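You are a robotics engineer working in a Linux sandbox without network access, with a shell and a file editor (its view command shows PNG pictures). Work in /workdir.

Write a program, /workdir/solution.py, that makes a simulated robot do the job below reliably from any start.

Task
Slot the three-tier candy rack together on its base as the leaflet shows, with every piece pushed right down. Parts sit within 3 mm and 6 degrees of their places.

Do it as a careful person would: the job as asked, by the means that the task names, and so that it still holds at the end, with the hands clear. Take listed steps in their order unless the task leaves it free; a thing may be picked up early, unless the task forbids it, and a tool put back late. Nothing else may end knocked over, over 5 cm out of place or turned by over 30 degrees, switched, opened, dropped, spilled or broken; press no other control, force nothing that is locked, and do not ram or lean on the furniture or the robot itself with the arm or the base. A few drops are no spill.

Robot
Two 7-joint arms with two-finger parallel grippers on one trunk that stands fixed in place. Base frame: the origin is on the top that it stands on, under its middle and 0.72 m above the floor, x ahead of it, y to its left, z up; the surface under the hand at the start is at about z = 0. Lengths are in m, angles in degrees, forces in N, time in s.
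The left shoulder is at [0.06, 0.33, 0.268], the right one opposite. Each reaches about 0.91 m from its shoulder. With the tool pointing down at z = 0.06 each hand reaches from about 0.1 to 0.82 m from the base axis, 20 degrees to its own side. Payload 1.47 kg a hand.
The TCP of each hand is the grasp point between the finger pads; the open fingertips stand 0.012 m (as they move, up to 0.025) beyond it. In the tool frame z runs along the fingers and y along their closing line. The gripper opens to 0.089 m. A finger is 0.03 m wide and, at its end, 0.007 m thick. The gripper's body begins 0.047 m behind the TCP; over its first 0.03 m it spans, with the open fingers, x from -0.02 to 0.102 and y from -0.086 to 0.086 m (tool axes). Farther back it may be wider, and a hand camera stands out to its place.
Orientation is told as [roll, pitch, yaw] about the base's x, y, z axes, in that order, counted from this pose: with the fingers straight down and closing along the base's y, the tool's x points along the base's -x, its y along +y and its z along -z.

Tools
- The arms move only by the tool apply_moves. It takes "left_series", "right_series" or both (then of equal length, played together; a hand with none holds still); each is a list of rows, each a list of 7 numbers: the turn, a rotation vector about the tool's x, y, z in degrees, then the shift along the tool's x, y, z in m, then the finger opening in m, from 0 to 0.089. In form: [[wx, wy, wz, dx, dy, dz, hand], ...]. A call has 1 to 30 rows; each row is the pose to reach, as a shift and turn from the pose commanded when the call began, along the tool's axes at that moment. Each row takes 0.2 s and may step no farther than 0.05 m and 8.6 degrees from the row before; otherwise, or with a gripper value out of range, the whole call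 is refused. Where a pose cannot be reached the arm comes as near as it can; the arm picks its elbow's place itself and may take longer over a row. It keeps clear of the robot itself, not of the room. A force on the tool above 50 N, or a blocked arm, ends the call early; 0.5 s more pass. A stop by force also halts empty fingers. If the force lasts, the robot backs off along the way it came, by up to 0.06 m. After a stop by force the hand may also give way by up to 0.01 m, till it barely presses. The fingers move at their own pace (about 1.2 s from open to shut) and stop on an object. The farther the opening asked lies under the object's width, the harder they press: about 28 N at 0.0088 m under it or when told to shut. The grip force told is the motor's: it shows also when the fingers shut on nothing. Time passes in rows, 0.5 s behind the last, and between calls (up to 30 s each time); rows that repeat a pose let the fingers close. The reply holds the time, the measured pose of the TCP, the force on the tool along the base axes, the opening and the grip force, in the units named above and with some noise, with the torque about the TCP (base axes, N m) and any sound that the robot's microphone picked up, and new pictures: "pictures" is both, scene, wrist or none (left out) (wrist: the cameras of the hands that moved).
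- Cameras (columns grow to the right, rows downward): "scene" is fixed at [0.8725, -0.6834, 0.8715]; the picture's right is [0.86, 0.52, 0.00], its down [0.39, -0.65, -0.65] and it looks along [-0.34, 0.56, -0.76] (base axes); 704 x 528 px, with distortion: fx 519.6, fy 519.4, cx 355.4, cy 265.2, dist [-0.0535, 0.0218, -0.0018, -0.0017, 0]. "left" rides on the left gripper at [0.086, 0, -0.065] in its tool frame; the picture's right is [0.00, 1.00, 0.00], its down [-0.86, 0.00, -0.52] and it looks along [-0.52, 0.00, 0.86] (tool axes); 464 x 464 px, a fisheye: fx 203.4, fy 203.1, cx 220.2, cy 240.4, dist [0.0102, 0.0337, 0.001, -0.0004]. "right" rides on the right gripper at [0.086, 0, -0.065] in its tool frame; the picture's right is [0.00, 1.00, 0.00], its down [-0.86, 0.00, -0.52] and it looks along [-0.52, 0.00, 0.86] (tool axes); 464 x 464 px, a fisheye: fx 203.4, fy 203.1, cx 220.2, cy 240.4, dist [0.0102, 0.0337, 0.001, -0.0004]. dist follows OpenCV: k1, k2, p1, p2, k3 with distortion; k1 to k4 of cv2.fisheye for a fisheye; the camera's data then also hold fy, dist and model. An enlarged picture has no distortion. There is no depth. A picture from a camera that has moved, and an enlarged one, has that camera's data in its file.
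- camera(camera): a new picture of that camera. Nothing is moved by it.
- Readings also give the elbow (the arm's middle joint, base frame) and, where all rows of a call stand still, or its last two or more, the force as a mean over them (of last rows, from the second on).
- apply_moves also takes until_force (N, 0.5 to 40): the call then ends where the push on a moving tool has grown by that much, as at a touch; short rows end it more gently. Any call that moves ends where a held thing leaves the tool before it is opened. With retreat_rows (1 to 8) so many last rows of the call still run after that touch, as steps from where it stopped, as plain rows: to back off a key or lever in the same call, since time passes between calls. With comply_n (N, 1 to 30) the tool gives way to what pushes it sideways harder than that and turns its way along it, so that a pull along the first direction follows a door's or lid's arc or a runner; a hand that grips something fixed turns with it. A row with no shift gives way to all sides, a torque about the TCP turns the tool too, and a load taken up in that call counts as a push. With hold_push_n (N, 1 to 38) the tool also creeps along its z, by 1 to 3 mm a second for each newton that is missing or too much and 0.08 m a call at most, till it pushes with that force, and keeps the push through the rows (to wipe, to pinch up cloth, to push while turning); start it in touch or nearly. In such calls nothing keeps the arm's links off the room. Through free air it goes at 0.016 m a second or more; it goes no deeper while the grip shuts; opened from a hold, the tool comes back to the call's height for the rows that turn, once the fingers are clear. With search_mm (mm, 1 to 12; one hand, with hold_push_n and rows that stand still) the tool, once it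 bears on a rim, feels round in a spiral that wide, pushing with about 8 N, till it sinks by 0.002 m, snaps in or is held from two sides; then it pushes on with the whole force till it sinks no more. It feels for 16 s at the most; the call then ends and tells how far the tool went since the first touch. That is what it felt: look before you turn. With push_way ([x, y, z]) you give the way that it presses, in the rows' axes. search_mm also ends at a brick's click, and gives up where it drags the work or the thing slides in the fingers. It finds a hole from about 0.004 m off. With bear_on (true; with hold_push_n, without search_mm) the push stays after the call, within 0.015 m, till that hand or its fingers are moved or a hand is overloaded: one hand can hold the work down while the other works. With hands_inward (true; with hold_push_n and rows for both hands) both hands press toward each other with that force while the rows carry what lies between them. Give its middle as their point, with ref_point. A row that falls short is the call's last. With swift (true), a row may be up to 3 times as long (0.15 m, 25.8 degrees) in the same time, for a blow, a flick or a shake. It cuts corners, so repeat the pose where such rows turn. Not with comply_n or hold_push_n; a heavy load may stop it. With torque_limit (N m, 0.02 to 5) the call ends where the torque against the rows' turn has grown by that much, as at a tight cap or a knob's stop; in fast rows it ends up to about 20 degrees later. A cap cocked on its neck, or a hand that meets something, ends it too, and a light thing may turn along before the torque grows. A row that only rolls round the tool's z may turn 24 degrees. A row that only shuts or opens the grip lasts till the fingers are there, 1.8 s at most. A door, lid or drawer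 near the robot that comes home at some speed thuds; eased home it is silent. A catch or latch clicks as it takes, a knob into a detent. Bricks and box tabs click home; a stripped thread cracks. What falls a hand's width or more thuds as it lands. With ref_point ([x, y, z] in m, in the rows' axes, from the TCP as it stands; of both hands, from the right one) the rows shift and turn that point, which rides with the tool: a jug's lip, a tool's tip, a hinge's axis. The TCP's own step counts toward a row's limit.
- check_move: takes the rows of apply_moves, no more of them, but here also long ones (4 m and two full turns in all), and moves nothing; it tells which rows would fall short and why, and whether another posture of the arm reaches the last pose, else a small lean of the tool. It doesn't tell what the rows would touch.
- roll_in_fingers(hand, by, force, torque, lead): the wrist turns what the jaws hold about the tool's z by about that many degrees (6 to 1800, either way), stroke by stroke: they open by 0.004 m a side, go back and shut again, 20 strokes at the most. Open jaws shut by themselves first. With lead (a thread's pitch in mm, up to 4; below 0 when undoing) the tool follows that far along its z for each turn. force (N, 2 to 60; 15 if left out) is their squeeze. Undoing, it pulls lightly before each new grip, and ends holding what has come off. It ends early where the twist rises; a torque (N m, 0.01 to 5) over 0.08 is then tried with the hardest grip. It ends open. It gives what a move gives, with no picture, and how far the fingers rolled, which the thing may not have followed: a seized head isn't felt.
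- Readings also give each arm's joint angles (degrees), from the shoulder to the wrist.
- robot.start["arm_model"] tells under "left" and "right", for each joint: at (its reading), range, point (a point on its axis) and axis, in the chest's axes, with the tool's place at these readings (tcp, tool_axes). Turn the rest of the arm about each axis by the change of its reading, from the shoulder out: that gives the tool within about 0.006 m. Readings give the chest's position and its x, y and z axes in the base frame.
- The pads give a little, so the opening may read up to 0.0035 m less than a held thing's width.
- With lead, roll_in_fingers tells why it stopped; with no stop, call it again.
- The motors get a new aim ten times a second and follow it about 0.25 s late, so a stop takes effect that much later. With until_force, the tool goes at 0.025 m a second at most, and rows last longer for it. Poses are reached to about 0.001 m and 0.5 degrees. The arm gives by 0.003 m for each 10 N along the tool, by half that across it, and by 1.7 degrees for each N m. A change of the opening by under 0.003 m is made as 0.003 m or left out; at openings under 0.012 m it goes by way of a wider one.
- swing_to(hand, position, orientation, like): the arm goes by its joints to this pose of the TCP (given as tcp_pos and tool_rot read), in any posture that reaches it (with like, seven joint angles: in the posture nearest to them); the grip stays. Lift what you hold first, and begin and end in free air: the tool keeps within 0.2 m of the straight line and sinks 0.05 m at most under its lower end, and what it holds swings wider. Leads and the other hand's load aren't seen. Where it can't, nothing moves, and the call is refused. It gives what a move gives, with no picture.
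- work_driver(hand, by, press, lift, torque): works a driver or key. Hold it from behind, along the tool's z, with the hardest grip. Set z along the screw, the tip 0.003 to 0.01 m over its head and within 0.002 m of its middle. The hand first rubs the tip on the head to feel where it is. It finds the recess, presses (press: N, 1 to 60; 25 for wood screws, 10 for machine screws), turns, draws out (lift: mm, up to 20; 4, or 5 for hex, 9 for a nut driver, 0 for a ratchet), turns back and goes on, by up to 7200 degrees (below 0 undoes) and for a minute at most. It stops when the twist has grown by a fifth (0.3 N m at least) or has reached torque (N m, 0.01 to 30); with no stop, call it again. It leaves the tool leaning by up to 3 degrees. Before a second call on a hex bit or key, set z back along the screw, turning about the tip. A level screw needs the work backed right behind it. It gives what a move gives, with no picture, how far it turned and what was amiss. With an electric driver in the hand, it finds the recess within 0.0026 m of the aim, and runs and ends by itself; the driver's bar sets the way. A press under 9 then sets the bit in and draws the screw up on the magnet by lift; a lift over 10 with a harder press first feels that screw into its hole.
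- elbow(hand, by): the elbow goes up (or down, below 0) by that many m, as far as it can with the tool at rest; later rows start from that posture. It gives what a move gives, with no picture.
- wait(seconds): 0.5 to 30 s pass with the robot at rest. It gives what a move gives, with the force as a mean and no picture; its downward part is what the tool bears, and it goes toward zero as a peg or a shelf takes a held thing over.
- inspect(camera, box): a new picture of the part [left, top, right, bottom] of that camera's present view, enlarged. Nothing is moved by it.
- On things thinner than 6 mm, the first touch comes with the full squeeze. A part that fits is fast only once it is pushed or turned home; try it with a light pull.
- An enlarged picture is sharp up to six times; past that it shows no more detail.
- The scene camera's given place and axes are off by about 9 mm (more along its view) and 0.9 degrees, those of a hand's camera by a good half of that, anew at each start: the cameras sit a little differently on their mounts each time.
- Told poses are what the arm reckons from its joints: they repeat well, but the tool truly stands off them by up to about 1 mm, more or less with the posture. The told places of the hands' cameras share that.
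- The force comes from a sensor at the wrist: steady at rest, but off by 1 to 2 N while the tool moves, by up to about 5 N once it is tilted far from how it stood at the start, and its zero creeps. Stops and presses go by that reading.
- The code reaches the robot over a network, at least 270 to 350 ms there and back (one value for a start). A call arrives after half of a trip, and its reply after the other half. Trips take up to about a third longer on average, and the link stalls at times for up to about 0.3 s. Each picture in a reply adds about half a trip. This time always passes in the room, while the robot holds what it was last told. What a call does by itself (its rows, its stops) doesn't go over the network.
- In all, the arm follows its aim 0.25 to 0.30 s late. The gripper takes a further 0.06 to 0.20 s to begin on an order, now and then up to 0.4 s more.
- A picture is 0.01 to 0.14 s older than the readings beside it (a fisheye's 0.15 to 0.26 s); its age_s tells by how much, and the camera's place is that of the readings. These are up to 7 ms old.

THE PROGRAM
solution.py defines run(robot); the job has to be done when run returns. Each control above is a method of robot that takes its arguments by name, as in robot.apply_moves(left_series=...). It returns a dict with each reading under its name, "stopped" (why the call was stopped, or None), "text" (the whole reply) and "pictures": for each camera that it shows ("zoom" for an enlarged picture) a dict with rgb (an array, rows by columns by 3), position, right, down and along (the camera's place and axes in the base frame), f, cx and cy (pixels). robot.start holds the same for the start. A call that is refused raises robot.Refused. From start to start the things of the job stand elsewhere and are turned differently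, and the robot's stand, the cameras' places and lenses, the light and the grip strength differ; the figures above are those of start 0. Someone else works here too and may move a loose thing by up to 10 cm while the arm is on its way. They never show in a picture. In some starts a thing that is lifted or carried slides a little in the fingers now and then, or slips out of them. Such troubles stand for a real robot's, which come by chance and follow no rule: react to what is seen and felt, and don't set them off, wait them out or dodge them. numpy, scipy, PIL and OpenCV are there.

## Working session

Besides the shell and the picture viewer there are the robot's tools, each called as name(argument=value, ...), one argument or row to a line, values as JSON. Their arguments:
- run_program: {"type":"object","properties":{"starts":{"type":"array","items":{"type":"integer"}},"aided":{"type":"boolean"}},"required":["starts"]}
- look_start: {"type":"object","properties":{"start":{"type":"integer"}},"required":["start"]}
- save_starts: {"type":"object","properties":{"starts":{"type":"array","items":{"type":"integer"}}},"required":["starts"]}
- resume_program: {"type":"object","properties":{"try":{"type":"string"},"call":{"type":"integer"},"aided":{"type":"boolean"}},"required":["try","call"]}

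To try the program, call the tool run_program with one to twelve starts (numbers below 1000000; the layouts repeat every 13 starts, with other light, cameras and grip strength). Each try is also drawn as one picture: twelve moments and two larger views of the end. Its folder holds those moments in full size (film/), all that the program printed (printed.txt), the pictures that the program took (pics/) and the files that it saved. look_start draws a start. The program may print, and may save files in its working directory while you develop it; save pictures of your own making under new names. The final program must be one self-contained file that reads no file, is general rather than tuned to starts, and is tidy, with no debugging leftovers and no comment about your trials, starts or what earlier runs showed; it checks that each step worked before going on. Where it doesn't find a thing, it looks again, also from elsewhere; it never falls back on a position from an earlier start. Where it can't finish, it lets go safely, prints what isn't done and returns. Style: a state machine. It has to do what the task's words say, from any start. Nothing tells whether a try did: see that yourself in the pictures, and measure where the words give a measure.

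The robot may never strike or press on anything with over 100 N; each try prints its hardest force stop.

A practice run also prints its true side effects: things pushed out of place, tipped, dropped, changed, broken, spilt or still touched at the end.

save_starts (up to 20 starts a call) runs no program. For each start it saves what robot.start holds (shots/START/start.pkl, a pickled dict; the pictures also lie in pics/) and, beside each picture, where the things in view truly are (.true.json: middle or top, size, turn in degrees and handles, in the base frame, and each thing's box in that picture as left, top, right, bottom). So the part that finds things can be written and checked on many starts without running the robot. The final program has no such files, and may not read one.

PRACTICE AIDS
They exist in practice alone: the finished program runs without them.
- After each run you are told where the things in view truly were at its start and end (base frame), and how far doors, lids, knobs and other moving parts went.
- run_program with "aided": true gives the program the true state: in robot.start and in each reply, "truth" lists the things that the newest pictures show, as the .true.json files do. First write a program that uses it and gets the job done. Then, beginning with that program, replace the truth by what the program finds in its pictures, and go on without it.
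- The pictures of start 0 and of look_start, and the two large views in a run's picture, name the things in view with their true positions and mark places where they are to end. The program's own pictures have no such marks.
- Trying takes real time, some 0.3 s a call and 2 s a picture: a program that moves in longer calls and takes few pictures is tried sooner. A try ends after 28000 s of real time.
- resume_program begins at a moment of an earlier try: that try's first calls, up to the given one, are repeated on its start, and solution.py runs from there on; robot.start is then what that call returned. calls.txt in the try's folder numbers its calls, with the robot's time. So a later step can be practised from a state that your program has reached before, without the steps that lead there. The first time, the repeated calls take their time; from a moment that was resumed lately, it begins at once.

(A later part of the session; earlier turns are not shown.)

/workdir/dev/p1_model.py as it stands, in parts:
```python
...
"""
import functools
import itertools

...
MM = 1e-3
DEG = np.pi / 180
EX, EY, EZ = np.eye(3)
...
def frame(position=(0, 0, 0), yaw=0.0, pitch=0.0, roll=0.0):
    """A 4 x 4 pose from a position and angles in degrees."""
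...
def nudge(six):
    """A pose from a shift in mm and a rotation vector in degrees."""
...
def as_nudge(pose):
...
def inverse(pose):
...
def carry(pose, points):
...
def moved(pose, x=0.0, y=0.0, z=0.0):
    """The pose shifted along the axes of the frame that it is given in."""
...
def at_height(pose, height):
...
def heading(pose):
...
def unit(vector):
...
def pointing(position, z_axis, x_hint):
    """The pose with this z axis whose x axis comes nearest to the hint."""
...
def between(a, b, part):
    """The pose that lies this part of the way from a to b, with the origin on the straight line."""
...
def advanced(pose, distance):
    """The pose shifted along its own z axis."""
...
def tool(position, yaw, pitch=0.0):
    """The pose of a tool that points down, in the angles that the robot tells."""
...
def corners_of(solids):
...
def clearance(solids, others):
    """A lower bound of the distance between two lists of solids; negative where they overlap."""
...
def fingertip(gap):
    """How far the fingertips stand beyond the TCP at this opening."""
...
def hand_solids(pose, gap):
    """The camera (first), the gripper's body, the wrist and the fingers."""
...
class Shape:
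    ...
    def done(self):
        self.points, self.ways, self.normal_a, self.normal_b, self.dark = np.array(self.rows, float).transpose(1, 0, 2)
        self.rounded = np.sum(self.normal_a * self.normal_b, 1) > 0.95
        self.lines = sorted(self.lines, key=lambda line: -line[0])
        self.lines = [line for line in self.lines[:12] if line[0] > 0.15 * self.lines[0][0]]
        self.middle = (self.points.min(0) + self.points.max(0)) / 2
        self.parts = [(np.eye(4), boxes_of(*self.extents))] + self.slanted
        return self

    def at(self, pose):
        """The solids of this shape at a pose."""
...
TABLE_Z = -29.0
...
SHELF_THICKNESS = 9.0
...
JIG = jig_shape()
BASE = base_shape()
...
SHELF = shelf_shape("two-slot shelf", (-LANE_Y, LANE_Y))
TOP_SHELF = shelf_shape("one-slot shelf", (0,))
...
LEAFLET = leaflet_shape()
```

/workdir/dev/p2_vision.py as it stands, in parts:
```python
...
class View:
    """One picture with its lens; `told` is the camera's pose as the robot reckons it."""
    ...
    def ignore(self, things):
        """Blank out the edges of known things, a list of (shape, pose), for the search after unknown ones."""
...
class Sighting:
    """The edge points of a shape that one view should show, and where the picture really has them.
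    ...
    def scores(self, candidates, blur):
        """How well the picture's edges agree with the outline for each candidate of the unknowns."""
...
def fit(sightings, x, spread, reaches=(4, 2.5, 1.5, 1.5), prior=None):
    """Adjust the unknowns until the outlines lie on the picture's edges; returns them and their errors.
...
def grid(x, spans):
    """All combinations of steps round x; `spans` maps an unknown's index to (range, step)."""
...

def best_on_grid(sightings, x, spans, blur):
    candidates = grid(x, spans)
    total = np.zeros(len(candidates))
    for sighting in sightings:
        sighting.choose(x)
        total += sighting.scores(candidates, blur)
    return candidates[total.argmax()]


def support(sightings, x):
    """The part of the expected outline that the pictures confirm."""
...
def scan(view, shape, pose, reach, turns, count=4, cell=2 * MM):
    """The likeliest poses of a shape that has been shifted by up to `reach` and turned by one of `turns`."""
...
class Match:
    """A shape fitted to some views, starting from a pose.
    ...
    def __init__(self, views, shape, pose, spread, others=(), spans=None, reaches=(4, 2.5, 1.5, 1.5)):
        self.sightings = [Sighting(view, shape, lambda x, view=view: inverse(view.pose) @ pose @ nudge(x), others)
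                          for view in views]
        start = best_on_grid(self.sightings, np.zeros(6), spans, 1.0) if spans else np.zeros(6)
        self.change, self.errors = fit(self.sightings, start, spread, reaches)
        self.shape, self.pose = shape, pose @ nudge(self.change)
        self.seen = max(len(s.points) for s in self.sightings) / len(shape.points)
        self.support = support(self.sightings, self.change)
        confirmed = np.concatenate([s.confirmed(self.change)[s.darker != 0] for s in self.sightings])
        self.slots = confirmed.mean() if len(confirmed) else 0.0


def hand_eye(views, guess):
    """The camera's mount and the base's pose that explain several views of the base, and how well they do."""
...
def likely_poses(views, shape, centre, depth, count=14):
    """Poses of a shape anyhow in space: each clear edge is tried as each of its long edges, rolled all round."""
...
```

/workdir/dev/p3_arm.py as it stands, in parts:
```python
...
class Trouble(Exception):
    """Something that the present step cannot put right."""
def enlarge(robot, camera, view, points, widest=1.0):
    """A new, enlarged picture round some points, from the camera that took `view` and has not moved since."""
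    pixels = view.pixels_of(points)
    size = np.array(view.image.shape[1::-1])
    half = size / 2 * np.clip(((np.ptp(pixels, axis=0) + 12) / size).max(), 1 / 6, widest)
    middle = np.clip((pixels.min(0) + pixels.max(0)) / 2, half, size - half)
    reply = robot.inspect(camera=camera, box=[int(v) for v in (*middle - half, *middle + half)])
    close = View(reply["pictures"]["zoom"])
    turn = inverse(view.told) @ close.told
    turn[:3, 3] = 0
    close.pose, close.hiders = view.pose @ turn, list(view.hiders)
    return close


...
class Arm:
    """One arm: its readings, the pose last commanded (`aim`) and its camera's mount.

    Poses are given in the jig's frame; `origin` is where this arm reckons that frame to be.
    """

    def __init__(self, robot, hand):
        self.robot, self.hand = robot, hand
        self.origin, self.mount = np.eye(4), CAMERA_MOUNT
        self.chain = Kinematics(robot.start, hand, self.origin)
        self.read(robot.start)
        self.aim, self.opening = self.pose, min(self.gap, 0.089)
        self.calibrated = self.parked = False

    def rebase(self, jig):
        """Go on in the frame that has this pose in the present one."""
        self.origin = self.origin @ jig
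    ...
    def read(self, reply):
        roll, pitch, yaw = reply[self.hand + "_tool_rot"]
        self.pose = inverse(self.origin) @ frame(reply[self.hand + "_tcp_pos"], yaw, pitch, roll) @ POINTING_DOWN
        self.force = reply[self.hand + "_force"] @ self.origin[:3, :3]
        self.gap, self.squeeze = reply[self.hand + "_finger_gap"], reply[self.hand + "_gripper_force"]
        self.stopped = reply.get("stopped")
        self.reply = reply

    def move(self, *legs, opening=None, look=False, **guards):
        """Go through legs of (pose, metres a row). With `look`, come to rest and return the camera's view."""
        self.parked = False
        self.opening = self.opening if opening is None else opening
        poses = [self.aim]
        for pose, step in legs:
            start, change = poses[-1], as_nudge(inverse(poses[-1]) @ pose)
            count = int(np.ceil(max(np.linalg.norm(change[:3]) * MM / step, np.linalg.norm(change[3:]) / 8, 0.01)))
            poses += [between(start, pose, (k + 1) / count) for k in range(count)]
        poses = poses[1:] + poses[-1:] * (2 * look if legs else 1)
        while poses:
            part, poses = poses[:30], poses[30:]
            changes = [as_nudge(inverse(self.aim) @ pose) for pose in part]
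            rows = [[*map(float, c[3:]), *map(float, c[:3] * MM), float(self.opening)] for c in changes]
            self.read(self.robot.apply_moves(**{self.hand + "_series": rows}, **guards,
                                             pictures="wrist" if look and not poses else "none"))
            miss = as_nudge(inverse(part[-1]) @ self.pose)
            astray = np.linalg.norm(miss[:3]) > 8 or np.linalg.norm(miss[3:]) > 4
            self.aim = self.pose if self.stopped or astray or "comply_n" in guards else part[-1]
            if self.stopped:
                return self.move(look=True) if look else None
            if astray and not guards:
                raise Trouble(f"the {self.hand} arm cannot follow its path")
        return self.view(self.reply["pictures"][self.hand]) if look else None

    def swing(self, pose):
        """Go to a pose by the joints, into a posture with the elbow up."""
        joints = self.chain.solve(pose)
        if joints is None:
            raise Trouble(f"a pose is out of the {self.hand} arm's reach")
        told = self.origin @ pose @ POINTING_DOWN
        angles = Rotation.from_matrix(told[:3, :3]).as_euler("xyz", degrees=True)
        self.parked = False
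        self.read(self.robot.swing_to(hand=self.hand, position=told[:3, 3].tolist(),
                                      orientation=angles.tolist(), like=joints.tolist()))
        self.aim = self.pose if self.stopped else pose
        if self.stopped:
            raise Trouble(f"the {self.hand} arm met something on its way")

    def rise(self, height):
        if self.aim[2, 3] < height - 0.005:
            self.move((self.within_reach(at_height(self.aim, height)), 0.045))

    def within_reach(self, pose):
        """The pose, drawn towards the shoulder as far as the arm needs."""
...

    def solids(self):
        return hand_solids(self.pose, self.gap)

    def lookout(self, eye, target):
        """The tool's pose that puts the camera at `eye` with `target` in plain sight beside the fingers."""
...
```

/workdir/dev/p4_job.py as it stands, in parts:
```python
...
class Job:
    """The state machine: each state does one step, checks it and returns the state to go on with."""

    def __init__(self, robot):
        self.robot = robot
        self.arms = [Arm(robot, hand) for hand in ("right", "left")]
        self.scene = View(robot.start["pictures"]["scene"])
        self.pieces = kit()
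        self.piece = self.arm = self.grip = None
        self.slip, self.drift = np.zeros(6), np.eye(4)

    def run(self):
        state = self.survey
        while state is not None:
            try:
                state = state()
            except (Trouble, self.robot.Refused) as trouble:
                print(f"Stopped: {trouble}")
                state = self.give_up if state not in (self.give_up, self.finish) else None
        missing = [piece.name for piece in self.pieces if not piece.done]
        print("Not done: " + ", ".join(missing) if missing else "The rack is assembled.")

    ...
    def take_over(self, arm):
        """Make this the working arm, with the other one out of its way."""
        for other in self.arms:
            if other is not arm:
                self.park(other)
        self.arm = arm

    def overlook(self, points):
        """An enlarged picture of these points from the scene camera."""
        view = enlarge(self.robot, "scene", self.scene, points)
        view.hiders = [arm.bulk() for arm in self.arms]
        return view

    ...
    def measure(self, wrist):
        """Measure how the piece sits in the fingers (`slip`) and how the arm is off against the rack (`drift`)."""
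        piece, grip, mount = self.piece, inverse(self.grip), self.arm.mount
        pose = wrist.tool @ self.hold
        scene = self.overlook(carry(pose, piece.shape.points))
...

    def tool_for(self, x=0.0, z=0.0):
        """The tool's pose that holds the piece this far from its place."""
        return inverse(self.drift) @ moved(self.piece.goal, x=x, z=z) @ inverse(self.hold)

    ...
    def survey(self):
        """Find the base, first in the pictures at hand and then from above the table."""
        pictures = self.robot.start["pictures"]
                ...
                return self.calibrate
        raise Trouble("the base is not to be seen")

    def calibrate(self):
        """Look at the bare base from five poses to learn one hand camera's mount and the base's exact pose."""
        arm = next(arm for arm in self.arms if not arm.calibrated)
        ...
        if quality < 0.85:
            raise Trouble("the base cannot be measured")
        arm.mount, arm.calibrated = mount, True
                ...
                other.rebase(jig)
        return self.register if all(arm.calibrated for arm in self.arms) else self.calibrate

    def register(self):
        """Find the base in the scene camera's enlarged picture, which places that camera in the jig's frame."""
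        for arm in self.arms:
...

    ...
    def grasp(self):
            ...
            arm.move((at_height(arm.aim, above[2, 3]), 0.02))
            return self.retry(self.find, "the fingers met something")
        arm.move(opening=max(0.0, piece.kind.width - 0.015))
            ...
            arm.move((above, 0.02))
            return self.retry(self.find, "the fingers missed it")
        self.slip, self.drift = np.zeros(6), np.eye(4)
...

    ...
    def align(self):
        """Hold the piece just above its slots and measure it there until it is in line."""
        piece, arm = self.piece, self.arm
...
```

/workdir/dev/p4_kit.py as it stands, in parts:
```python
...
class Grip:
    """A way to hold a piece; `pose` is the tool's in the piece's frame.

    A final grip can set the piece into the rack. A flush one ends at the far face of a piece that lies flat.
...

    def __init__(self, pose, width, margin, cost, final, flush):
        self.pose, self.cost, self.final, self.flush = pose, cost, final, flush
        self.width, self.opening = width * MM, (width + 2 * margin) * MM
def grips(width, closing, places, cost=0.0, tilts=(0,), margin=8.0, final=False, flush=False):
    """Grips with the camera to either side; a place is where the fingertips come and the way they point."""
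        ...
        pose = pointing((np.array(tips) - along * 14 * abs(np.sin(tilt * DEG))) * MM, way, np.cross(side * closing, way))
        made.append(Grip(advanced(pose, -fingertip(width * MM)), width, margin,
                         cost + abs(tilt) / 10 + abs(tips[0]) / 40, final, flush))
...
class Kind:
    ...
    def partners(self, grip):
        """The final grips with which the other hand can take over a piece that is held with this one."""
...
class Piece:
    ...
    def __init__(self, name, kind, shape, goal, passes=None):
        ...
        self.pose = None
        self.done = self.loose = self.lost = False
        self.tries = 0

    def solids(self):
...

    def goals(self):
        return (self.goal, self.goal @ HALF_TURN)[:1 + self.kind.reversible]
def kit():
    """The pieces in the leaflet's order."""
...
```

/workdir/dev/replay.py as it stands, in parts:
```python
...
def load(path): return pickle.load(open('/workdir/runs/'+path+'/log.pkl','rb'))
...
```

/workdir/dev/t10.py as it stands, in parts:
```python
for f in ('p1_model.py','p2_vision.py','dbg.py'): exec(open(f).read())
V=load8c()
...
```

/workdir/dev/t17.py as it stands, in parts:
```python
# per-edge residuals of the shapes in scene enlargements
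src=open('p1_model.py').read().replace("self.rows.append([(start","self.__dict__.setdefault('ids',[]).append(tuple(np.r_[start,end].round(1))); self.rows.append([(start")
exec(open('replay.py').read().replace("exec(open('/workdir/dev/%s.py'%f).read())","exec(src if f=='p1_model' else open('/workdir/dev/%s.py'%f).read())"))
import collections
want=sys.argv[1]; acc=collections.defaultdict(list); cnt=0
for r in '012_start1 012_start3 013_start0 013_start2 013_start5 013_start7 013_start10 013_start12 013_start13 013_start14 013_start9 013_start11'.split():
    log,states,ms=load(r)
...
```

View /workdir/start0/pics/000_scene.png

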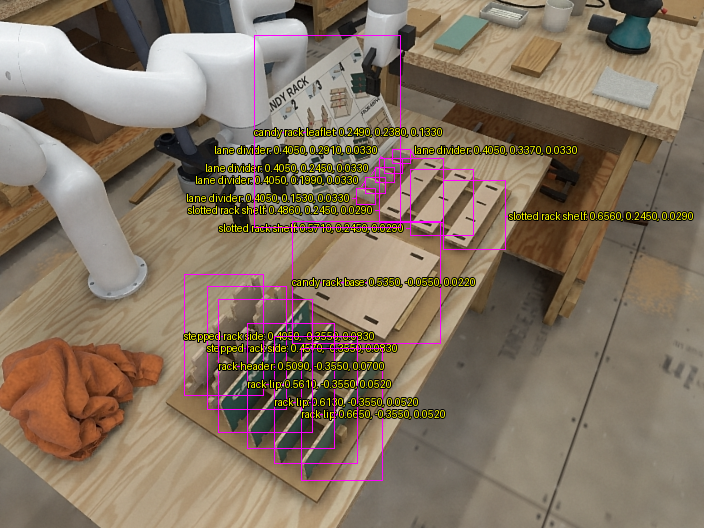

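```bash
cd /workdir/dev; cat > /tmp/a.py <<'E'
import pickle,numpy as np
for s in (2,6,11):
    log,states,ms=pickle.load(open('/workdir/runs/013_start%d/log.pkl'%s,'rb'))
    for n,l in enumerate(log):
        if l[3].get('stopped') and l[1].startswith(('transport','align')):
            h='left' if 'left_series' in l[2] else 'right'
            print(s,n,l[1],l[3]['stopped'],l[3][h+'_finger_gap'],l[3][h+'_gripper_force'],'dt',l[3]['clock']-log[n-1][3]['clock'],len(l[2][h+'_series']),np.array(l[3][h+'_tcp_pos'])-log[n-1][3][h+'_tcp_pos'])
            print('   ',l[3]['text'][:300].replace('\n',' | '))
E
python /tmp/a.py; grep -h SLIP /workdir/runs/013_*/notes.txt | head -30; ls /workdir/runs | tail -12
```

```text
2 172 transport divider 1 stopped in row 10 (left hand): the held thing left the tool; the commanded pose is now the measured one 0.0 18.0 dt 2.8000000000000114 23 [-0.0005  0.      0.1932]
    clock: 434.5 | left_tcp_pos: [0.5371, 0.2449, 0.2469] | left_tool_rot: [0.1, 0.1, 135.0] | left_force: [-0.3, -0.1, -0.2] | left_moment: [0.01, -0.03, 0.01] | left_finger_gap: 0.0 | left_gripper_force: 18.0 | left_joint angles: [2.5, 2.2, 7.7, 111.3, -0.2, 66.5, -34.7] | left_elbow: [0.123, 0.3201, 0.5591] | right_tc
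6 26 transport left side stopped in row 24 (right hand): the held thing left the tool; the commanded pose is now the measured one 0.0 22.9 dt 5.799999999999997 25 [0.3746 0.1901 0.1623]
    clock: 79.1 | left_tcp_pos: [0.373, 0.5474, 0.3566] | left_tool_rot: [-0.1, 0.0, -145.0] | left_force: [-0.5, -0.1, 0.3] | left_moment: [0.01, -0.08, 0.01] | left_finger_gap: 0.0248 | left_gripper_force: 0.0 | left_joint angles: [-34.2, -18.6, -0.4, 114.6, -0.3, 84.0, 0.4] | left_elbow: [0.024, 0.306, 0.563] | right_
11 56 transport shelf 1 stopped in row 9 (left hand): the held thing left the tool; the commanded pose is now the measured one 0.0405 0.1 dt 2.6000000000000227 21 [-0.0005  0.0008  0.1571]
    clock: 150.3 | left_tcp_pos: [0.6583, 0.2537, 0.1948] | left_tool_rot: [0.1, 0.0, -134.9] | left_force: [0.0, 0.4, 0.1] | left_moment: [-0.05, 0.01, 0.0] | left_finger_gap: 0.0405 | left_gripper_force: 0.1 | left_joint angles: [7.6, 27.4, -0.4, 85.6, 0.3, 66.9, 52.2] | left_elbow: [0.2399, 0.3059, 0.504] | right_tcp_
   SLIP 137 transport lip 3 349.0 [ 0.   0.  47.5  0. ] -> [ 2.7  0.2 47.6  0. ] gap 0.006
   SLIP 189 transport divider 2 471.8 [ 0.  0. 21.  0.] -> [-3.3  0.2 20.7  0. ] gap 0.006
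   SLIP 204 transport divider 3 507.9 [ 0.  0. 21.  0.] -> [-2.9 -0.3 20.   0. ] gap 0.006
   SLIP 224 insert divider 4 554.7 [ 0.  0. 21.  0.] -> [-2.6  0.4 20.8  1. ] gap 0.006
   SLIP 168 transport divider 1 408.1 [ 0.  0. 21.  0.] -> [-3.1  0.5 21.1  0. ] gap 0.006
   SLIP 183 transport divider 2 442.5 [ 0.  0. 21.  0.] -> [-4.4 -0.2 20.9  0. ] gap 0.006
   SLIP 213 transport divider 4 511.5 [ 0.  0. 21.  0.] -> [-2.8  0.1 20.8  0. ] gap 0.006
   SLIP 228 transport divider 5 547.4 [ 0.  0. 21.  0.] -> [-3.6  0.1 21.7  0. ] gap 0.006
   SLIP 56 transport shelf 1 150.3 [0.  0.  9.5 0. ] -> [  0.   -0.7 165.8   0. ] gap 0.0405
   SLIP 108 insert lip 1 269.5 [ 0.   0.  47.5  0. ] -> [ 0.9 -0.2 44.9  0. ] gap 0.0061
   SLIP 217 insert divider 4 529.3 [ 0.  0. 21.  0.] -> [-2.8  0.1 20.7  0. ] gap 0.0061
   SLIP 230 align divider 5 562.2 [ 0.  0. 21.  0.] -> [-3.1  0.4 20.7  2. ] gap 0.0061
   SLIP 87 transport shelf 3 223.4 [0.  0.  9.5 0. ] -> [-0.3  0.1 14.7  0. ] gap 0.0548
   SLIP 137 align lip 3 345.8 [ 0.   0.  47.5  0. ] -> [ 0.9  0.3 50.4  0. ] gap 0.006
   SLIP 172 align divider 1 428.9 [ 0.  0. 21.  0.] -> [ 0.   0.1 21.2  5. ] gap 0.006
   SLIP 43 transport right side 122.9 [ 0.  0. 30.  0.] -> [ 0.1  0.7 27.2  0. ] gap 0.0088
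   SLIP 137 transport lip 3 351.7 [ 0.   0.  47.5  0. ] -> [ 1.7 -0.4 52.2  0. ] gap 0.006
   SLIP 172 transport divider 1 434.5 [ 0.  0. 21.  0.] -> [ -1.9  -0.4 213.9   0. ] gap 0.0
   SLIP 43 align right side 118.9 [ 0.  0. 30.  0.] -> [-0.2 -0.1 32.1  3. ] gap 0.0088
   SLIP 45 align right side 122.5 [-0.2 -0.1 32.1  3. ] -> [-0.4  0.  32.2  0. ] gap 0.0088
   SLIP 79 insert shelf 2 204.9 [17.9 -0.  20.9  0. ] -> [18.1 -0.5 18.3  0. ] gap 0.0549
   SLIP 170 transport divider 1 427.3 [ 0.  0. 21.  0.] -> [-2.1 -0.3 17.3  0. ] gap 0.006
   SLIP 192 transport divider 2 477.1 [ 0.  0. 21.  0.] -> [-1.1  0.2 17.3  0. ] gap 0.006
   SLIP 209 transport divider 3 516.5 [ 0.  0. 21.  0.] -> [-2.4 -0.1 17.7  0. ] gap 0.006
   SLIP 211 align divider 3 521.9 [-2.4 -0.1 17.7  0. ] -> [-2.  -0.1 17.   4. ] gap 0.006
   SLIP 213 align divider 3 526.2 [-2.  -0.1 17.   4. ] -> [-1.5  0.1 17.3  1. ] gap 0.006
   SLIP 226 transport divider 4 558.0 [ 0.  0. 21.  0.] -> [-2.1 -0.2 17.6  0. ] gap 0.006
   SLIP 228 align divider 4 563.3 [-2.1 -0.2 17.6  0. ] -> [-1.4  0.4 17.6  3. ] gap 0.006
   SLIP 243 transport divider 5 597.9 [ 0.  0. 21.  0.] -> [-1.5  0.  17.9  0. ] gap 0.006
   SLIP 26 transport left side 79.1 [ 0.  0. 30.  0.] -> [-48.3   5.  238.8  88. ] gap 0.0
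013_start2
013_start4
013_start5
013_start6
013_start7
013_start9
014_start0
014_start1
014_start8
014_start9
015_start0
016_start0
```

```bash
cd /workdir/dev; git init -q . 2>/dev/null; git add -A >/dev/null 2>&1; git -c user.name=a -c user.email=a@b commit -qm "mid rewrite" 2>&1 | tail -1; mv p4_job.py old/p4_job_v13b.py
python - <<'E'
import re
def sub(f,a,b,n=1):
    s=open(f).read(); assert s.count(a)>=1,(f,a); open(f,'w').write(s.replace(a,b,n))
sub('p2_vision.py','''def best_on_grid(sightings, x, spans, blur):
    candidates = grid(x, spans)
    total = np.zeros(len(candidates))
    for sighting in sightings:
        sighting.choose(x)
        total += sighting.scores(candidates, blur)
    return candidates[total.argmax()]
''','''def best_of(sightings, candidates, blur):
    total = np.zeros(len(candidates))
    for sighting in sightings:
        sighting.choose(candidates[len(candidates) // 2])
        total += sighting.scores(candidates, blur)
    return candidates[total.argmax()]
''')
sub('p2_vision.py','best_on_grid(self.sightings, np.zeros(6), spans, 1.0)','best_of(self.sightings, grid(np.zeros(6), spans), 1.0)')
sub('p3_arm.py','''    """One arm: its readings, the pose last commanded (`aim`) and its camera's mount.

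    Poses are given in the jig's frame; `origin` is where this arm reckons that frame to be.
    """''','''    """One arm: its readings, the pose last commanded (`aim`), its camera's mount and what it holds.

    Poses are given in the jig's frame; `origin` is where this arm reckons that frame to be. `exit` is the
    pose through which the hand has to leave the place where it is before it may go straight up.
    """''')
sub('p3_arm.py','''        self.calibrated = self.parked = False
''','''        self.calibrated = self.parked = False
        self.exit = self.shape = self.grip = None
        self.slip = np.zeros(6)
''')
sub('p3_arm.py','''        self.reply = reply

''','''        self.reply = reply

    def feels(self, grip):
        return -4.2 * MM < self.gap - grip.width < 3 * MM and self.squeeze > 8

    def check_load(self):
        if self.grip and not self.feels(self.grip):
            raise Trouble("it slipped out of the fingers")

    def take(self, shape, grip, pose):
        """Shut the fingers on a piece that has this pose; tells whether they hold it."""
        self.move(opening=max(0.0, grip.width - 0.015))
        if self.feels(grip):
            self.shape, self.grip = shape, grip
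            self.slip = as_nudge(inverse(self.pose) @ pose @ grip.pose) * [1, 0, 1, 0, 1, 0]
        return self.grip is not None

    def let_go(self, margin):
        opening, self.grip = min(self.grip.width + 2 * margin, self.grip.opening), None
        self.move(opening=opening)
        self.aim = self.pose

    @property
    def hold(self):
        """The held piece's pose in the tool's frame."""
        return nudge(self.slip) @ inverse(self.grip.pose)

''')
sub('p3_arm.py','''            if self.stopped:
                return self.move(look=True) if look else None
            if astray and not guards:
                raise Trouble(f"the {self.hand} arm cannot follow its path")
''','''            self.check_load()
            if (self.stopped or astray) and not guards:
                raise Trouble(f"the {self.hand} arm cannot follow its path")
            if self.stopped:
                return self.move(look=True) if look else None
''')
sub('p3_arm.py','''        self.aim = self.pose if self.stopped else pose
        if self.stopped:''','''        self.aim = self.pose if self.stopped else pose
        self.check_load()
        if self.stopped:''')
sub('p3_arm.py','''    def rise(self, height):
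        if self.aim[2, 3] < height - 0.005:
            self.move((self.within_reach(at_height(self.aim, height)), 0.045))

''','')
sub('p3_arm.py','''    def solids(self):
        return hand_solids(self.pose, self.gap)
''','''    def solids(self, pose):
        """The hand and what it holds, with the tool at this pose."""
        return hand_solids(pose, self.gap) + (self.shape.at(pose @ self.hold) if self.grip else [])
''')
sub('p4_kit.py','''    """A way to hold a piece; `pose` is the tool's in the piece's frame.
''','''    """A way to hold a piece; `pose` is the tool's and `ways` are the directions to come in by, in the piece's frame.
''')
sub('p4_kit.py','''    def __init__(self, pose, width, margin, cost, final, flush):
        self.pose, self.cost, self.final, self.flush = pose, cost, final, flush''','''    def __init__(self, pose, ways, width, margin, cost, final, flush):
        self.pose, self.ways, self.cost, self.final, self.flush = pose, ways, cost, final, flush''')
sub('p4_kit.py','''        made.append(Grip(advanced(pose, -fingertip(width * MM)), width, margin,''','''        made.append(Grip(advanced(pose, -fingertip(width * MM)), [along, way][:1 + (tilt != 0)], width, margin,''')
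sub('p4_kit.py','''        self.done = self.loose = self.lost = False
        self.tries = 0
''','''        self.done = self.loose = self.lost = False
        self.spurned = collections.Counter()
''')
sub('p4_kit.py','''    def goals(self):''','''    def seen_at(self, pose):
        """Note a measured pose; a shelf is the same either side up."""
        if self.shape in (SHELF, TOP_SHELF) and pose[2, 2] < 0:
            pose = pose @ frame((0, 0, -SHELF_THICKNESS * MM), roll=180)
        self.pose, self.lost = pose, False

    def goals(self):''')
sub('p1_model.py','import functools\n','import collections\nimport functools\n')
E
cat > p5_job.py <<'E'


# ---------------------------------------------------------------- the job

PARK_HEIGHT = 0.33
LOOK_BACK, ENTRY_BACK = 0.07, 0.15
STANDING = (3, 3, 1, 0.5, 0.5, 2)
LOOSE = (5, 5, 5, 4, 4, 4)
SETBACKS_ALLOWED = 8


def tightness(gap):
    """The cost of passing something at this distance."""
    return np.inf if gap < 0.2 * MM else 3 * max(0.0, 1 - gap / (3 * MM))


class Job:
    """The state machine: each state does one step, checks it and returns the state to go on with.

    A step that fails raises Trouble; `recover` then goes on from what the hands feel.
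    """

    def __init__(self, robot):
        self.robot = robot
        self.arms = [Arm(robot, hand) for hand in ("right", "left")]
        self.scene = View(robot.start["pictures"]["scene"])
        self.views = [arm.view(robot.start["pictures"][arm.hand]) for arm in self.arms] + [self.scene]
        self.pieces = kit()
        self.leaflet = self.piece = self.arm = self.grip = self.way = None
        self.direct, self.drift = False, np.eye(4)
        self.setbacks = collections.Counter()

    def run(self):
        state = self.survey
        while state is not None:
            try:
                state = state()
            except (Trouble, self.robot.Refused) as trouble:
                print(f"{self.piece.name if self.piece else 'Looking round'}: {trouble}")
                self.setbacks[self.piece] += 1
                if state in (self.give_up, self.finish):
                    state = self.finish if state == self.give_up else None
                elif self.setbacks[self.piece] > SETBACKS_ALLOWED:
                    state = self.give_up
                elif self.piece:
                    state = self.recover
        missing = [piece.name for piece in self.pieces if not piece.done]
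        print("Not done: " + ", ".join(missing) if missing else "The rack is assembled.")

    # ------------------------------------------------------------ what is where

    def things(self):
        """All known things but the piece at hand, as (shape, pose)."""
        known = [(JIG, np.eye(4)), (BASE, np.eye(4))] + [(LEAFLET, self.leaflet)] * (self.leaflet is not None)
        return known + [(p.shape, p.pose) for p in self.pieces if p is not self.piece and not p.lost]

    def solids(self, margin=0.0):
        """The solids of those things, the leaflet's with a margin round them."""
        return [(part, boxes + np.array([[-margin], [margin]]) * (shape is LEAFLET))
                for shape, pose in self.things() for part, boxes in shape.at(pose)]

    def other(self, arm):
        return self.arms[arm is self.arms[0]]

    def nearest_arm(self, point):
        return min(self.arms, key=lambda arm: np.linalg.norm(arm.chain.shoulder - point))

    # ------------------------------------------------------------ getting about

    def aloft(self, arm, pose):
        """The pose raised until the hand and its load are well above everything."""
        top = max(0.2, corners_of(self.solids())[:, 2].max())
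        return arm.within_reach(moved(pose, z=max(0.0, top + 0.06 - corners_of(arm.solids(pose))[:, 2].min())))

    def travel(self, arm, pose):
        """Leave the present place, go up and swing over to above a pose."""
        if arm.exit is not None:
            arm.move((arm.exit, 0.025))
            arm.exit = None
        above = self.aloft(arm, arm.aim)
        if above[2, 3] > arm.aim[2, 3] + 0.003:
            arm.move((above, 0.045))
        arm.swing(self.aloft(arm, pose))

    def park(self, arm):
        if not arm.parked:
            bearing = arm.chain.ahead + (35 if arm.hand == "left" else -35)
            place = carry(frame(arm.chain.shoulder * [1, 1, 0], bearing), (0.38, 0, PARK_HEIGHT))
            self.travel(arm, tool(place, bearing + 180))
            arm.parked = True

    def work_with(self, arm):
        """Make this the working arm, with the other one out of its way."""
        self.park(self.other(arm))
        self.arm = arm

    def stand_off(self, distance):
        """The tool's pose this far before the planned grip."""
        return moved(self.piece.pose @ self.grip.pose, *-distance * self.piece.pose[:3, :3] @ self.way)

    def come_in(self):
        """Bring the open hand to where its way to the piece begins, and look from there."""
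        arm, entry = self.arm, self.arm.within_reach(self.stand_off(ENTRY_BACK))
        self.travel(arm, entry)
        return arm.move((entry, 0.04), opening=self.grip.opening, look=True)

    # ------------------------------------------------------------ planning

    def plan(self):
        """Choose the arm, the grip, the way in and the way round that are free and strain the joints least."""
        piece, options = self.piece, []
        obstacles = self.solids(margin=0.008)

        @functools.cache
        def entering(grip, k):
            start = advanced(piece.pose @ grip.pose, -0.0025 * grip.flush)
            way = piece.pose[:3, :3] @ grip.ways[k]
            poses = [moved(start, *-back * way) for back in (0, 0.02, 0.04, LOOK_BACK, 0.11, ENTRY_BACK)]
            poses += [moved(poses[-1], z=up) for up in (0.04, 0.08, 0.12)]
            worst = 0.0
            for pose in poses:
                if worst < np.inf:
                    worst = max(worst, tightness(clearance(hand_solids(pose, grip.opening), obstacles)))
            return worst, poses[3], piece.pose @ grip.pose

        def hardship(arm, grip, k, goal):
            cost, *path = entering(grip, k)
            if cost < np.inf and goal is not None:
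                end = goal @ grip.pose
                high = moved(end, z=0.1)
                return cost + self.placing(grip, goal) + arm.chain.strain(path + [between(path[1], high, 0.5), high, end])
            if cost < np.inf:
                cost += arm.chain.strain(path)
            if cost < np.inf and not piece.kind.partners(grip):
                cost += 4 if grip.flush else np.inf
            return cost

        for arm, grip in itertools.product(self.arms, piece.kind.grips):
            start = piece.pose @ grip.pose
            cost = (grip.cost + 3 * piece.spurned[grip] + 3 * (1 + start[2, 2])
                    + 14 * np.linalg.norm((start[:3, 3] - arm.chain.shoulder)[:2])
                    + 0.5 * (arm is not self.arm) + 0.3 * (grip is not self.grip))
            for k, goal in itertools.product(range(len(grip.ways)), piece.goals() * grip.final + (None,)):
                turn = 630 if goal is None else np.linalg.norm(as_nudge(inverse(piece.pose) @ goal)[3:])
                if start[2, 2] < 0.1:
                    options.append((cost + k + turn / 90, arm, grip, k, goal))
        best = (np.inf,)
        for cost, *option in sorted(options, key=lambda option: option[0]):
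            if cost < best[0]:
                best = min(best, (cost + hardship(*option), *option), key=lambda option: option[0])
        if best[0] == np.inf:
            raise Trouble("no hand can get at it")
        _, arm, self.grip, k, goal = best
        self.way, self.direct = self.grip.ways[k], goal is not None
        piece.goal = goal if self.direct else piece.goal
        return arm

    def placing(self, grip, goal):
        """The cost of setting the piece into the rack with this grip, best with the camera before the rack."""
        end = goal @ grip.pose
        gap = clearance(hand_solids(end, min(grip.opening, grip.width + 0.012)), self.solids(margin=0.008))
        return tightness(gap) + (end[0, 0] < -0.5)

    def meetings(self, giver):
        """Ways to pass the piece to the other hand, as (cost, its grip, the goal, the piece's pose)."""
        piece, taker = self.piece, self.other(giver)
        across = unit(taker.chain.shoulder - giver.chain.shoulder)
        ahead = frame(yaw=giver.chain.ahead)[:3, 0]
        middle = (giver.chain.shoulder + taker.chain.shoulder) / 2 + 0.32 * ahead + 0.1 * EZ
        for grip in piece.kind.partners(giver.grip):
            cost, k = min((self.placing(grip, goal) + taker.chain.strain([moved(goal @ grip.pose, z=z) for z in (0.1, 0)]), k)
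                          for k, goal in enumerate(piece.goals()))
            giving, taking = inverse(giver.hold), grip.pose
            own = pointing((giving + taking)[:3, 3] / 2, (giving - taking)[:3, 2], (giving + taking)[:3, 2] + 0.01 * EY)
            for lean in (0, 30, -30, 60) if cost < np.inf else ():
                pose = pointing(middle, across, np.sin(lean * DEG) * ahead - np.cos(lean * DEG) * EZ) @ inverse(own)
                strain = giver.chain.strain([pose @ giving, advanced(pose @ giving, -0.1)])
                strain += taker.chain.strain([advanced(pose @ taking, -ENTRY_BACK), pose @ taking])
                yield cost + strain + grip.cost + 3 * piece.spurned[grip] + abs(lean) / 30, grip, piece.goals()[k], pose

    # ------------------------------------------------------------ seeing

    def overlook(self, points):
        """An enlarged picture of these points from the scene camera."""
        view = enlarge(self.robot, "scene", self.scene, points)
        view.hiders = [solid for arm in self.arms for solid in hand_solids(arm.pose, arm.gap)]
        return view

    def close_up(self, view, centre, radius):
        """An enlarged picture round a point from the working hand's camera, which has just taken `view`."""
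        rim = centre + radius * np.vstack([view.pose[:3, :2].T, -view.pose[:3, :2].T])
        close = enlarge(self.robot, self.arm.hand, view, rim, widest=0.65)
        close.hiders += hand_solids(self.other(self.arm).pose, self.other(self.arm).gap)
        return close

    def look_from(self, eyes, centre, radius):
        """Enlarged pictures round a point from each of these places that the working hand can reach."""
        arm, views = self.arm, []
        for eye in eyes:
            pose = arm.within_reach(arm.lookout(np.array(eye), centre))
            if arm.chain.strain([pose]) < np.inf:
                self.travel(arm, pose)
                views.append(self.close_up(arm.move(opening=0.012, look=True), centre, radius))
        return views

    def look_round(self, centre, radius, count=5):
        self.work_with(self.nearest_arm(centre))
        bearing = self.arm.chain.bearing(centre)
        eyes = [centre * [1, 1, 0] + carry(frame(yaw=bearing + turn), (out, 0, 0.37))
                for turn, out in ((180, 0.2), (100, 0.17), (260, 0.17), (0, 0.06), (180, 0.06))[:count]]
        return self.look_from(eyes, centre, radius)

    def match(self, views, pose, spread, **options):
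        return Match(views, self.piece.shape, pose, spread, self.solids(), **options)

    def convincing(self, found):
        if found.shape in (SHELF, TOP_SHELF) and abs(found.pose[2, 2]) > 0.7:
            rival = Match([s.view for s in found.sightings], TOP_SHELF if found.shape is SHELF else SHELF, found.pose,
                          STANDING, self.solids())
            return found.support > 0.6 and found.slots > max(0.5, rival.slots)
        return found.support > 0.4

    def recognise(self, view, spread):
        """Measure the piece in a new view, with the earlier ones if it is loose; tells whether it is there."""
        piece = self.piece
        if piece.loose:
            self.views = self.views[-4:] + [self.close_up(view, piece.middle(), piece.shape.radius + 0.015)]
            found = self.match(self.views, piece.pose, LOOSE, reaches=(10, 6, 4, 2.5, 1.5, 1.5))
            there = found.support > 0.4 and support(found.sightings[-1:], found.change) > 0.3
        else:
            found = self.match([view], piece.pose, spread)
            there, found.pose = self.convincing(found), frame(found.pose[:3, 3], heading(found.pose))
        if there:
            piece.seen_at(found.pose)
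        return there

    def identify(self, view):
        """Pick the piece out where it should be, or else in the place of another one of its kind."""
        piece = self.piece
        if self.recognise(view, STANDING):
            return True
        for twin in self.pieces:
            if twin.kind is piece.kind and twin is not piece and not (twin.done or twin.loose or piece.loose):
                piece.pose, twin.pose = twin.pose, piece.pose
                if self.recognise(view, STANDING):
                    return True
                piece.pose, twin.pose = twin.pose, piece.pose
        return False

    def discover(self, views, centre, radius):
        """The best match for the piece among the edges that the known things don't explain, if there is one."""
        piece, solids = self.piece, self.solids()
        for view in views:
            view.ignore(self.things())
        guesses = likely_poses(views, piece.shape, centre, radius) + piece.kind.stock + [piece.goal]
        matches = [self.match(views, guess, LOOSE, reaches=(8, 5, 3, 2, 1.5)) for guess in guesses]
        matches = [m for m in matches if m.seen > 0.15 and clearance(piece.shape.at(m.pose), solids) > -3 * MM]
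        found = max(matches, key=lambda m: m.support, default=None)
        return found if found and found.support > 0.55 else None

    def measure(self, wrist):
        """Measure how the piece sits in the fingers (`slip`) and how the arm is off against the rack (`drift`)."""
        arm, shape, others = self.arm, self.piece.shape, self.solids()
        grip, pose = inverse(arm.grip.pose), wrist.tool @ arm.hold
        scene = self.overlook(carry(pose, shape.points))
        rack = [Sighting(wrist, part, lambda x, place=place: inverse(wrist.tool @ nudge(x[6:]) @ arm.mount) @ place,
                         others + shape.at(pose))
                for part, place in [(BASE, np.eye(4))] + [(p.shape, p.pose) for p in self.pieces if p.done]]
        held = [Sighting(wrist, shape, lambda x: inverse(arm.mount) @ nudge(x[:6]) @ grip, others),
                Sighting(scene, shape, lambda x: inverse(scene.pose) @ wrist.tool @ nudge(x[6:]) @ nudge(x[:6]) @ grip, others)]
        arm_spread, slip_spread = (1, 1, 1, 0.2, 0.2, 0.2), (3, 1, 5, 0.5, 3, 0.5)
        kept, _ = fit(rack, np.r_[arm.slip, np.zeros(6)], (0,) * 6 + arm_spread)
        downward = np.r_[-wrist.tool[2, :3] * [1, 0, 1], np.zeros(9)]
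        sunk = best_of(held, kept + np.arange(-4, 16, 0.5)[:, None] * downward, 1.5)
        anyhow = best_of(held, grid(kept, {0: (9, 1.5), 2: (10.5, 1.5), 4: (10, 1)}), 2.0)
        results = []
        for x, doubt in ((kept, 0.0), (sunk, 0.01), (anyhow, 0.08)):
            x = best_of(held, grid(x, {1: (2, 0.4), 5: (1, 0.33)}), 1.0)
            x = best_of(held, grid(x, {0: (1.5, 0.5), 2: (1.5, 0.5), 4: (1, 0.33)}), 1.0)
            x, _ = fit(rack + held, x, slip_spread + arm_spread, (3, 2, 1.5, 1.5), np.r_[arm.slip * [1, 0, 1, 0, 1, 0], [0] * 6])
            results.append((support(held, x) - doubt, x))
        quality, x = max(results, key=lambda result: result[0])
        arm.slip, self.drift = x[:6], wrist.tool @ nudge(x[6:]) @ inverse(wrist.tool)
        return quality

    def examine(self, views):
        """Make sure that the piece sits in its place; if it doesn't, note where it is."""
        piece = self.piece
        found = self.match(views, piece.goal, (2, 2, 2, 1, 1, 1))
        raised = self.match(views, moved(piece.goal, z=0.012), LOOSE, spans={2: (14, 2), 4: (8, 1)})
        found = raised if raised.support > found.support + 0.1 else found
        piece.lost = found.support < 0.35
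        piece.done = not piece.lost and np.abs(as_nudge(inverse(piece.goal) @ found.pose)).max() < 2.5
        piece.pose, piece.loose, self.views = piece.goal if piece.done else found.pose, not piece.done, []
        if not piece.done:
            raise Trouble("it does not sit in its place")

    def tool_for(self, x=0.0, z=0.0):
        """The tool's pose that holds the piece this far from its place."""
        return inverse(self.drift) @ moved(self.piece.goal, x=x, z=z) @ inverse(self.arm.hold)

    def above_seat(self):
        return (self.drift @ self.arm.pose @ self.arm.hold)[2, 3] - self.piece.goal[2, 3]

    def hover(self):
        """How far before and above its place the piece is held for measuring."""
        piece = self.piece
        if piece.passes is None:
            return 0.0, piece.kind.entry + 0.01
        return piece.passes[1], piece.passes[0] - piece.goal[2, 3] + 0.01

    def touch_down(self):
        """Lower what the working hand holds until it bears, and let go of it there."""
        arm, piece = self.arm, self.piece
        depth = corners_of(arm.solids(arm.aim))[:, 2].min() - TABLE_Z * MM
        arm.move((moved(arm.aim, z=-depth - 0.005), 0.004), until_force=4)
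        piece.pose, piece.loose, self.views = arm.pose @ arm.hold, True, []
        arm.let_go(0.008)
        arm.exit = advanced(arm.aim, -LOOK_BACK)

    # ------------------------------------------------------------ states: getting to know the place

    def survey(self):
        """Find the base, first in the pictures at hand and then from above the table."""
        lookouts = [(arm, x) for x in (0.35, 0.5) for arm in self.arms]
        while self.views or lookouts:
            if self.views:
                view = self.views.pop(0)
            else:
                arm, x = lookouts.pop(0)
                self.work_with(arm)
                self.travel(arm, tool((x, arm.chain.shoulder[1] / 3, PARK_HEIGHT), 180))
                view = arm.move(look=True)
            guesses = scan(view, BASE, frame((0.5, 0, 0.03)), 0.4, range(0, 360, 4), cell=3 * MM)
            best = max((Match([view], BASE, pose, (10, 10, 15, 1, 1, 3)) for pose in guesses),
                       key=lambda found: found.support + found.slots)
            if best.support > 0.87 and best.slots > 0.87 and best.seen > 0.8:
                for arm in self.arms:
                    arm.rebase(frame(best.pose[:3, 3], heading(best.pose)))
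                return self.calibrate
        raise Trouble("the base is not to be seen")

    def calibrate(self):
        """Look at the bare base from five poses to learn one hand camera's mount and the base's exact pose."""
        arm = next(arm for arm in self.arms if not arm.calibrated)
        self.work_with(arm)
        centre = frame(yaw=arm.chain.bearing(np.zeros(3)))
        poses = [arm.within_reach(centre @ tool(position, 180 + turn, tilt)) for position, turn, tilt in (
            ((-0.04, -0.15, 0.24), -45, 0), ((0, 0, 0.14), -90, 0), ((-0.09, 0, 0.14), 0, 20),
            ((0, 0, 0.14), 90, 0), ((-0.04, 0.15, 0.24), 45, 0))]
        self.travel(arm, poses[0])
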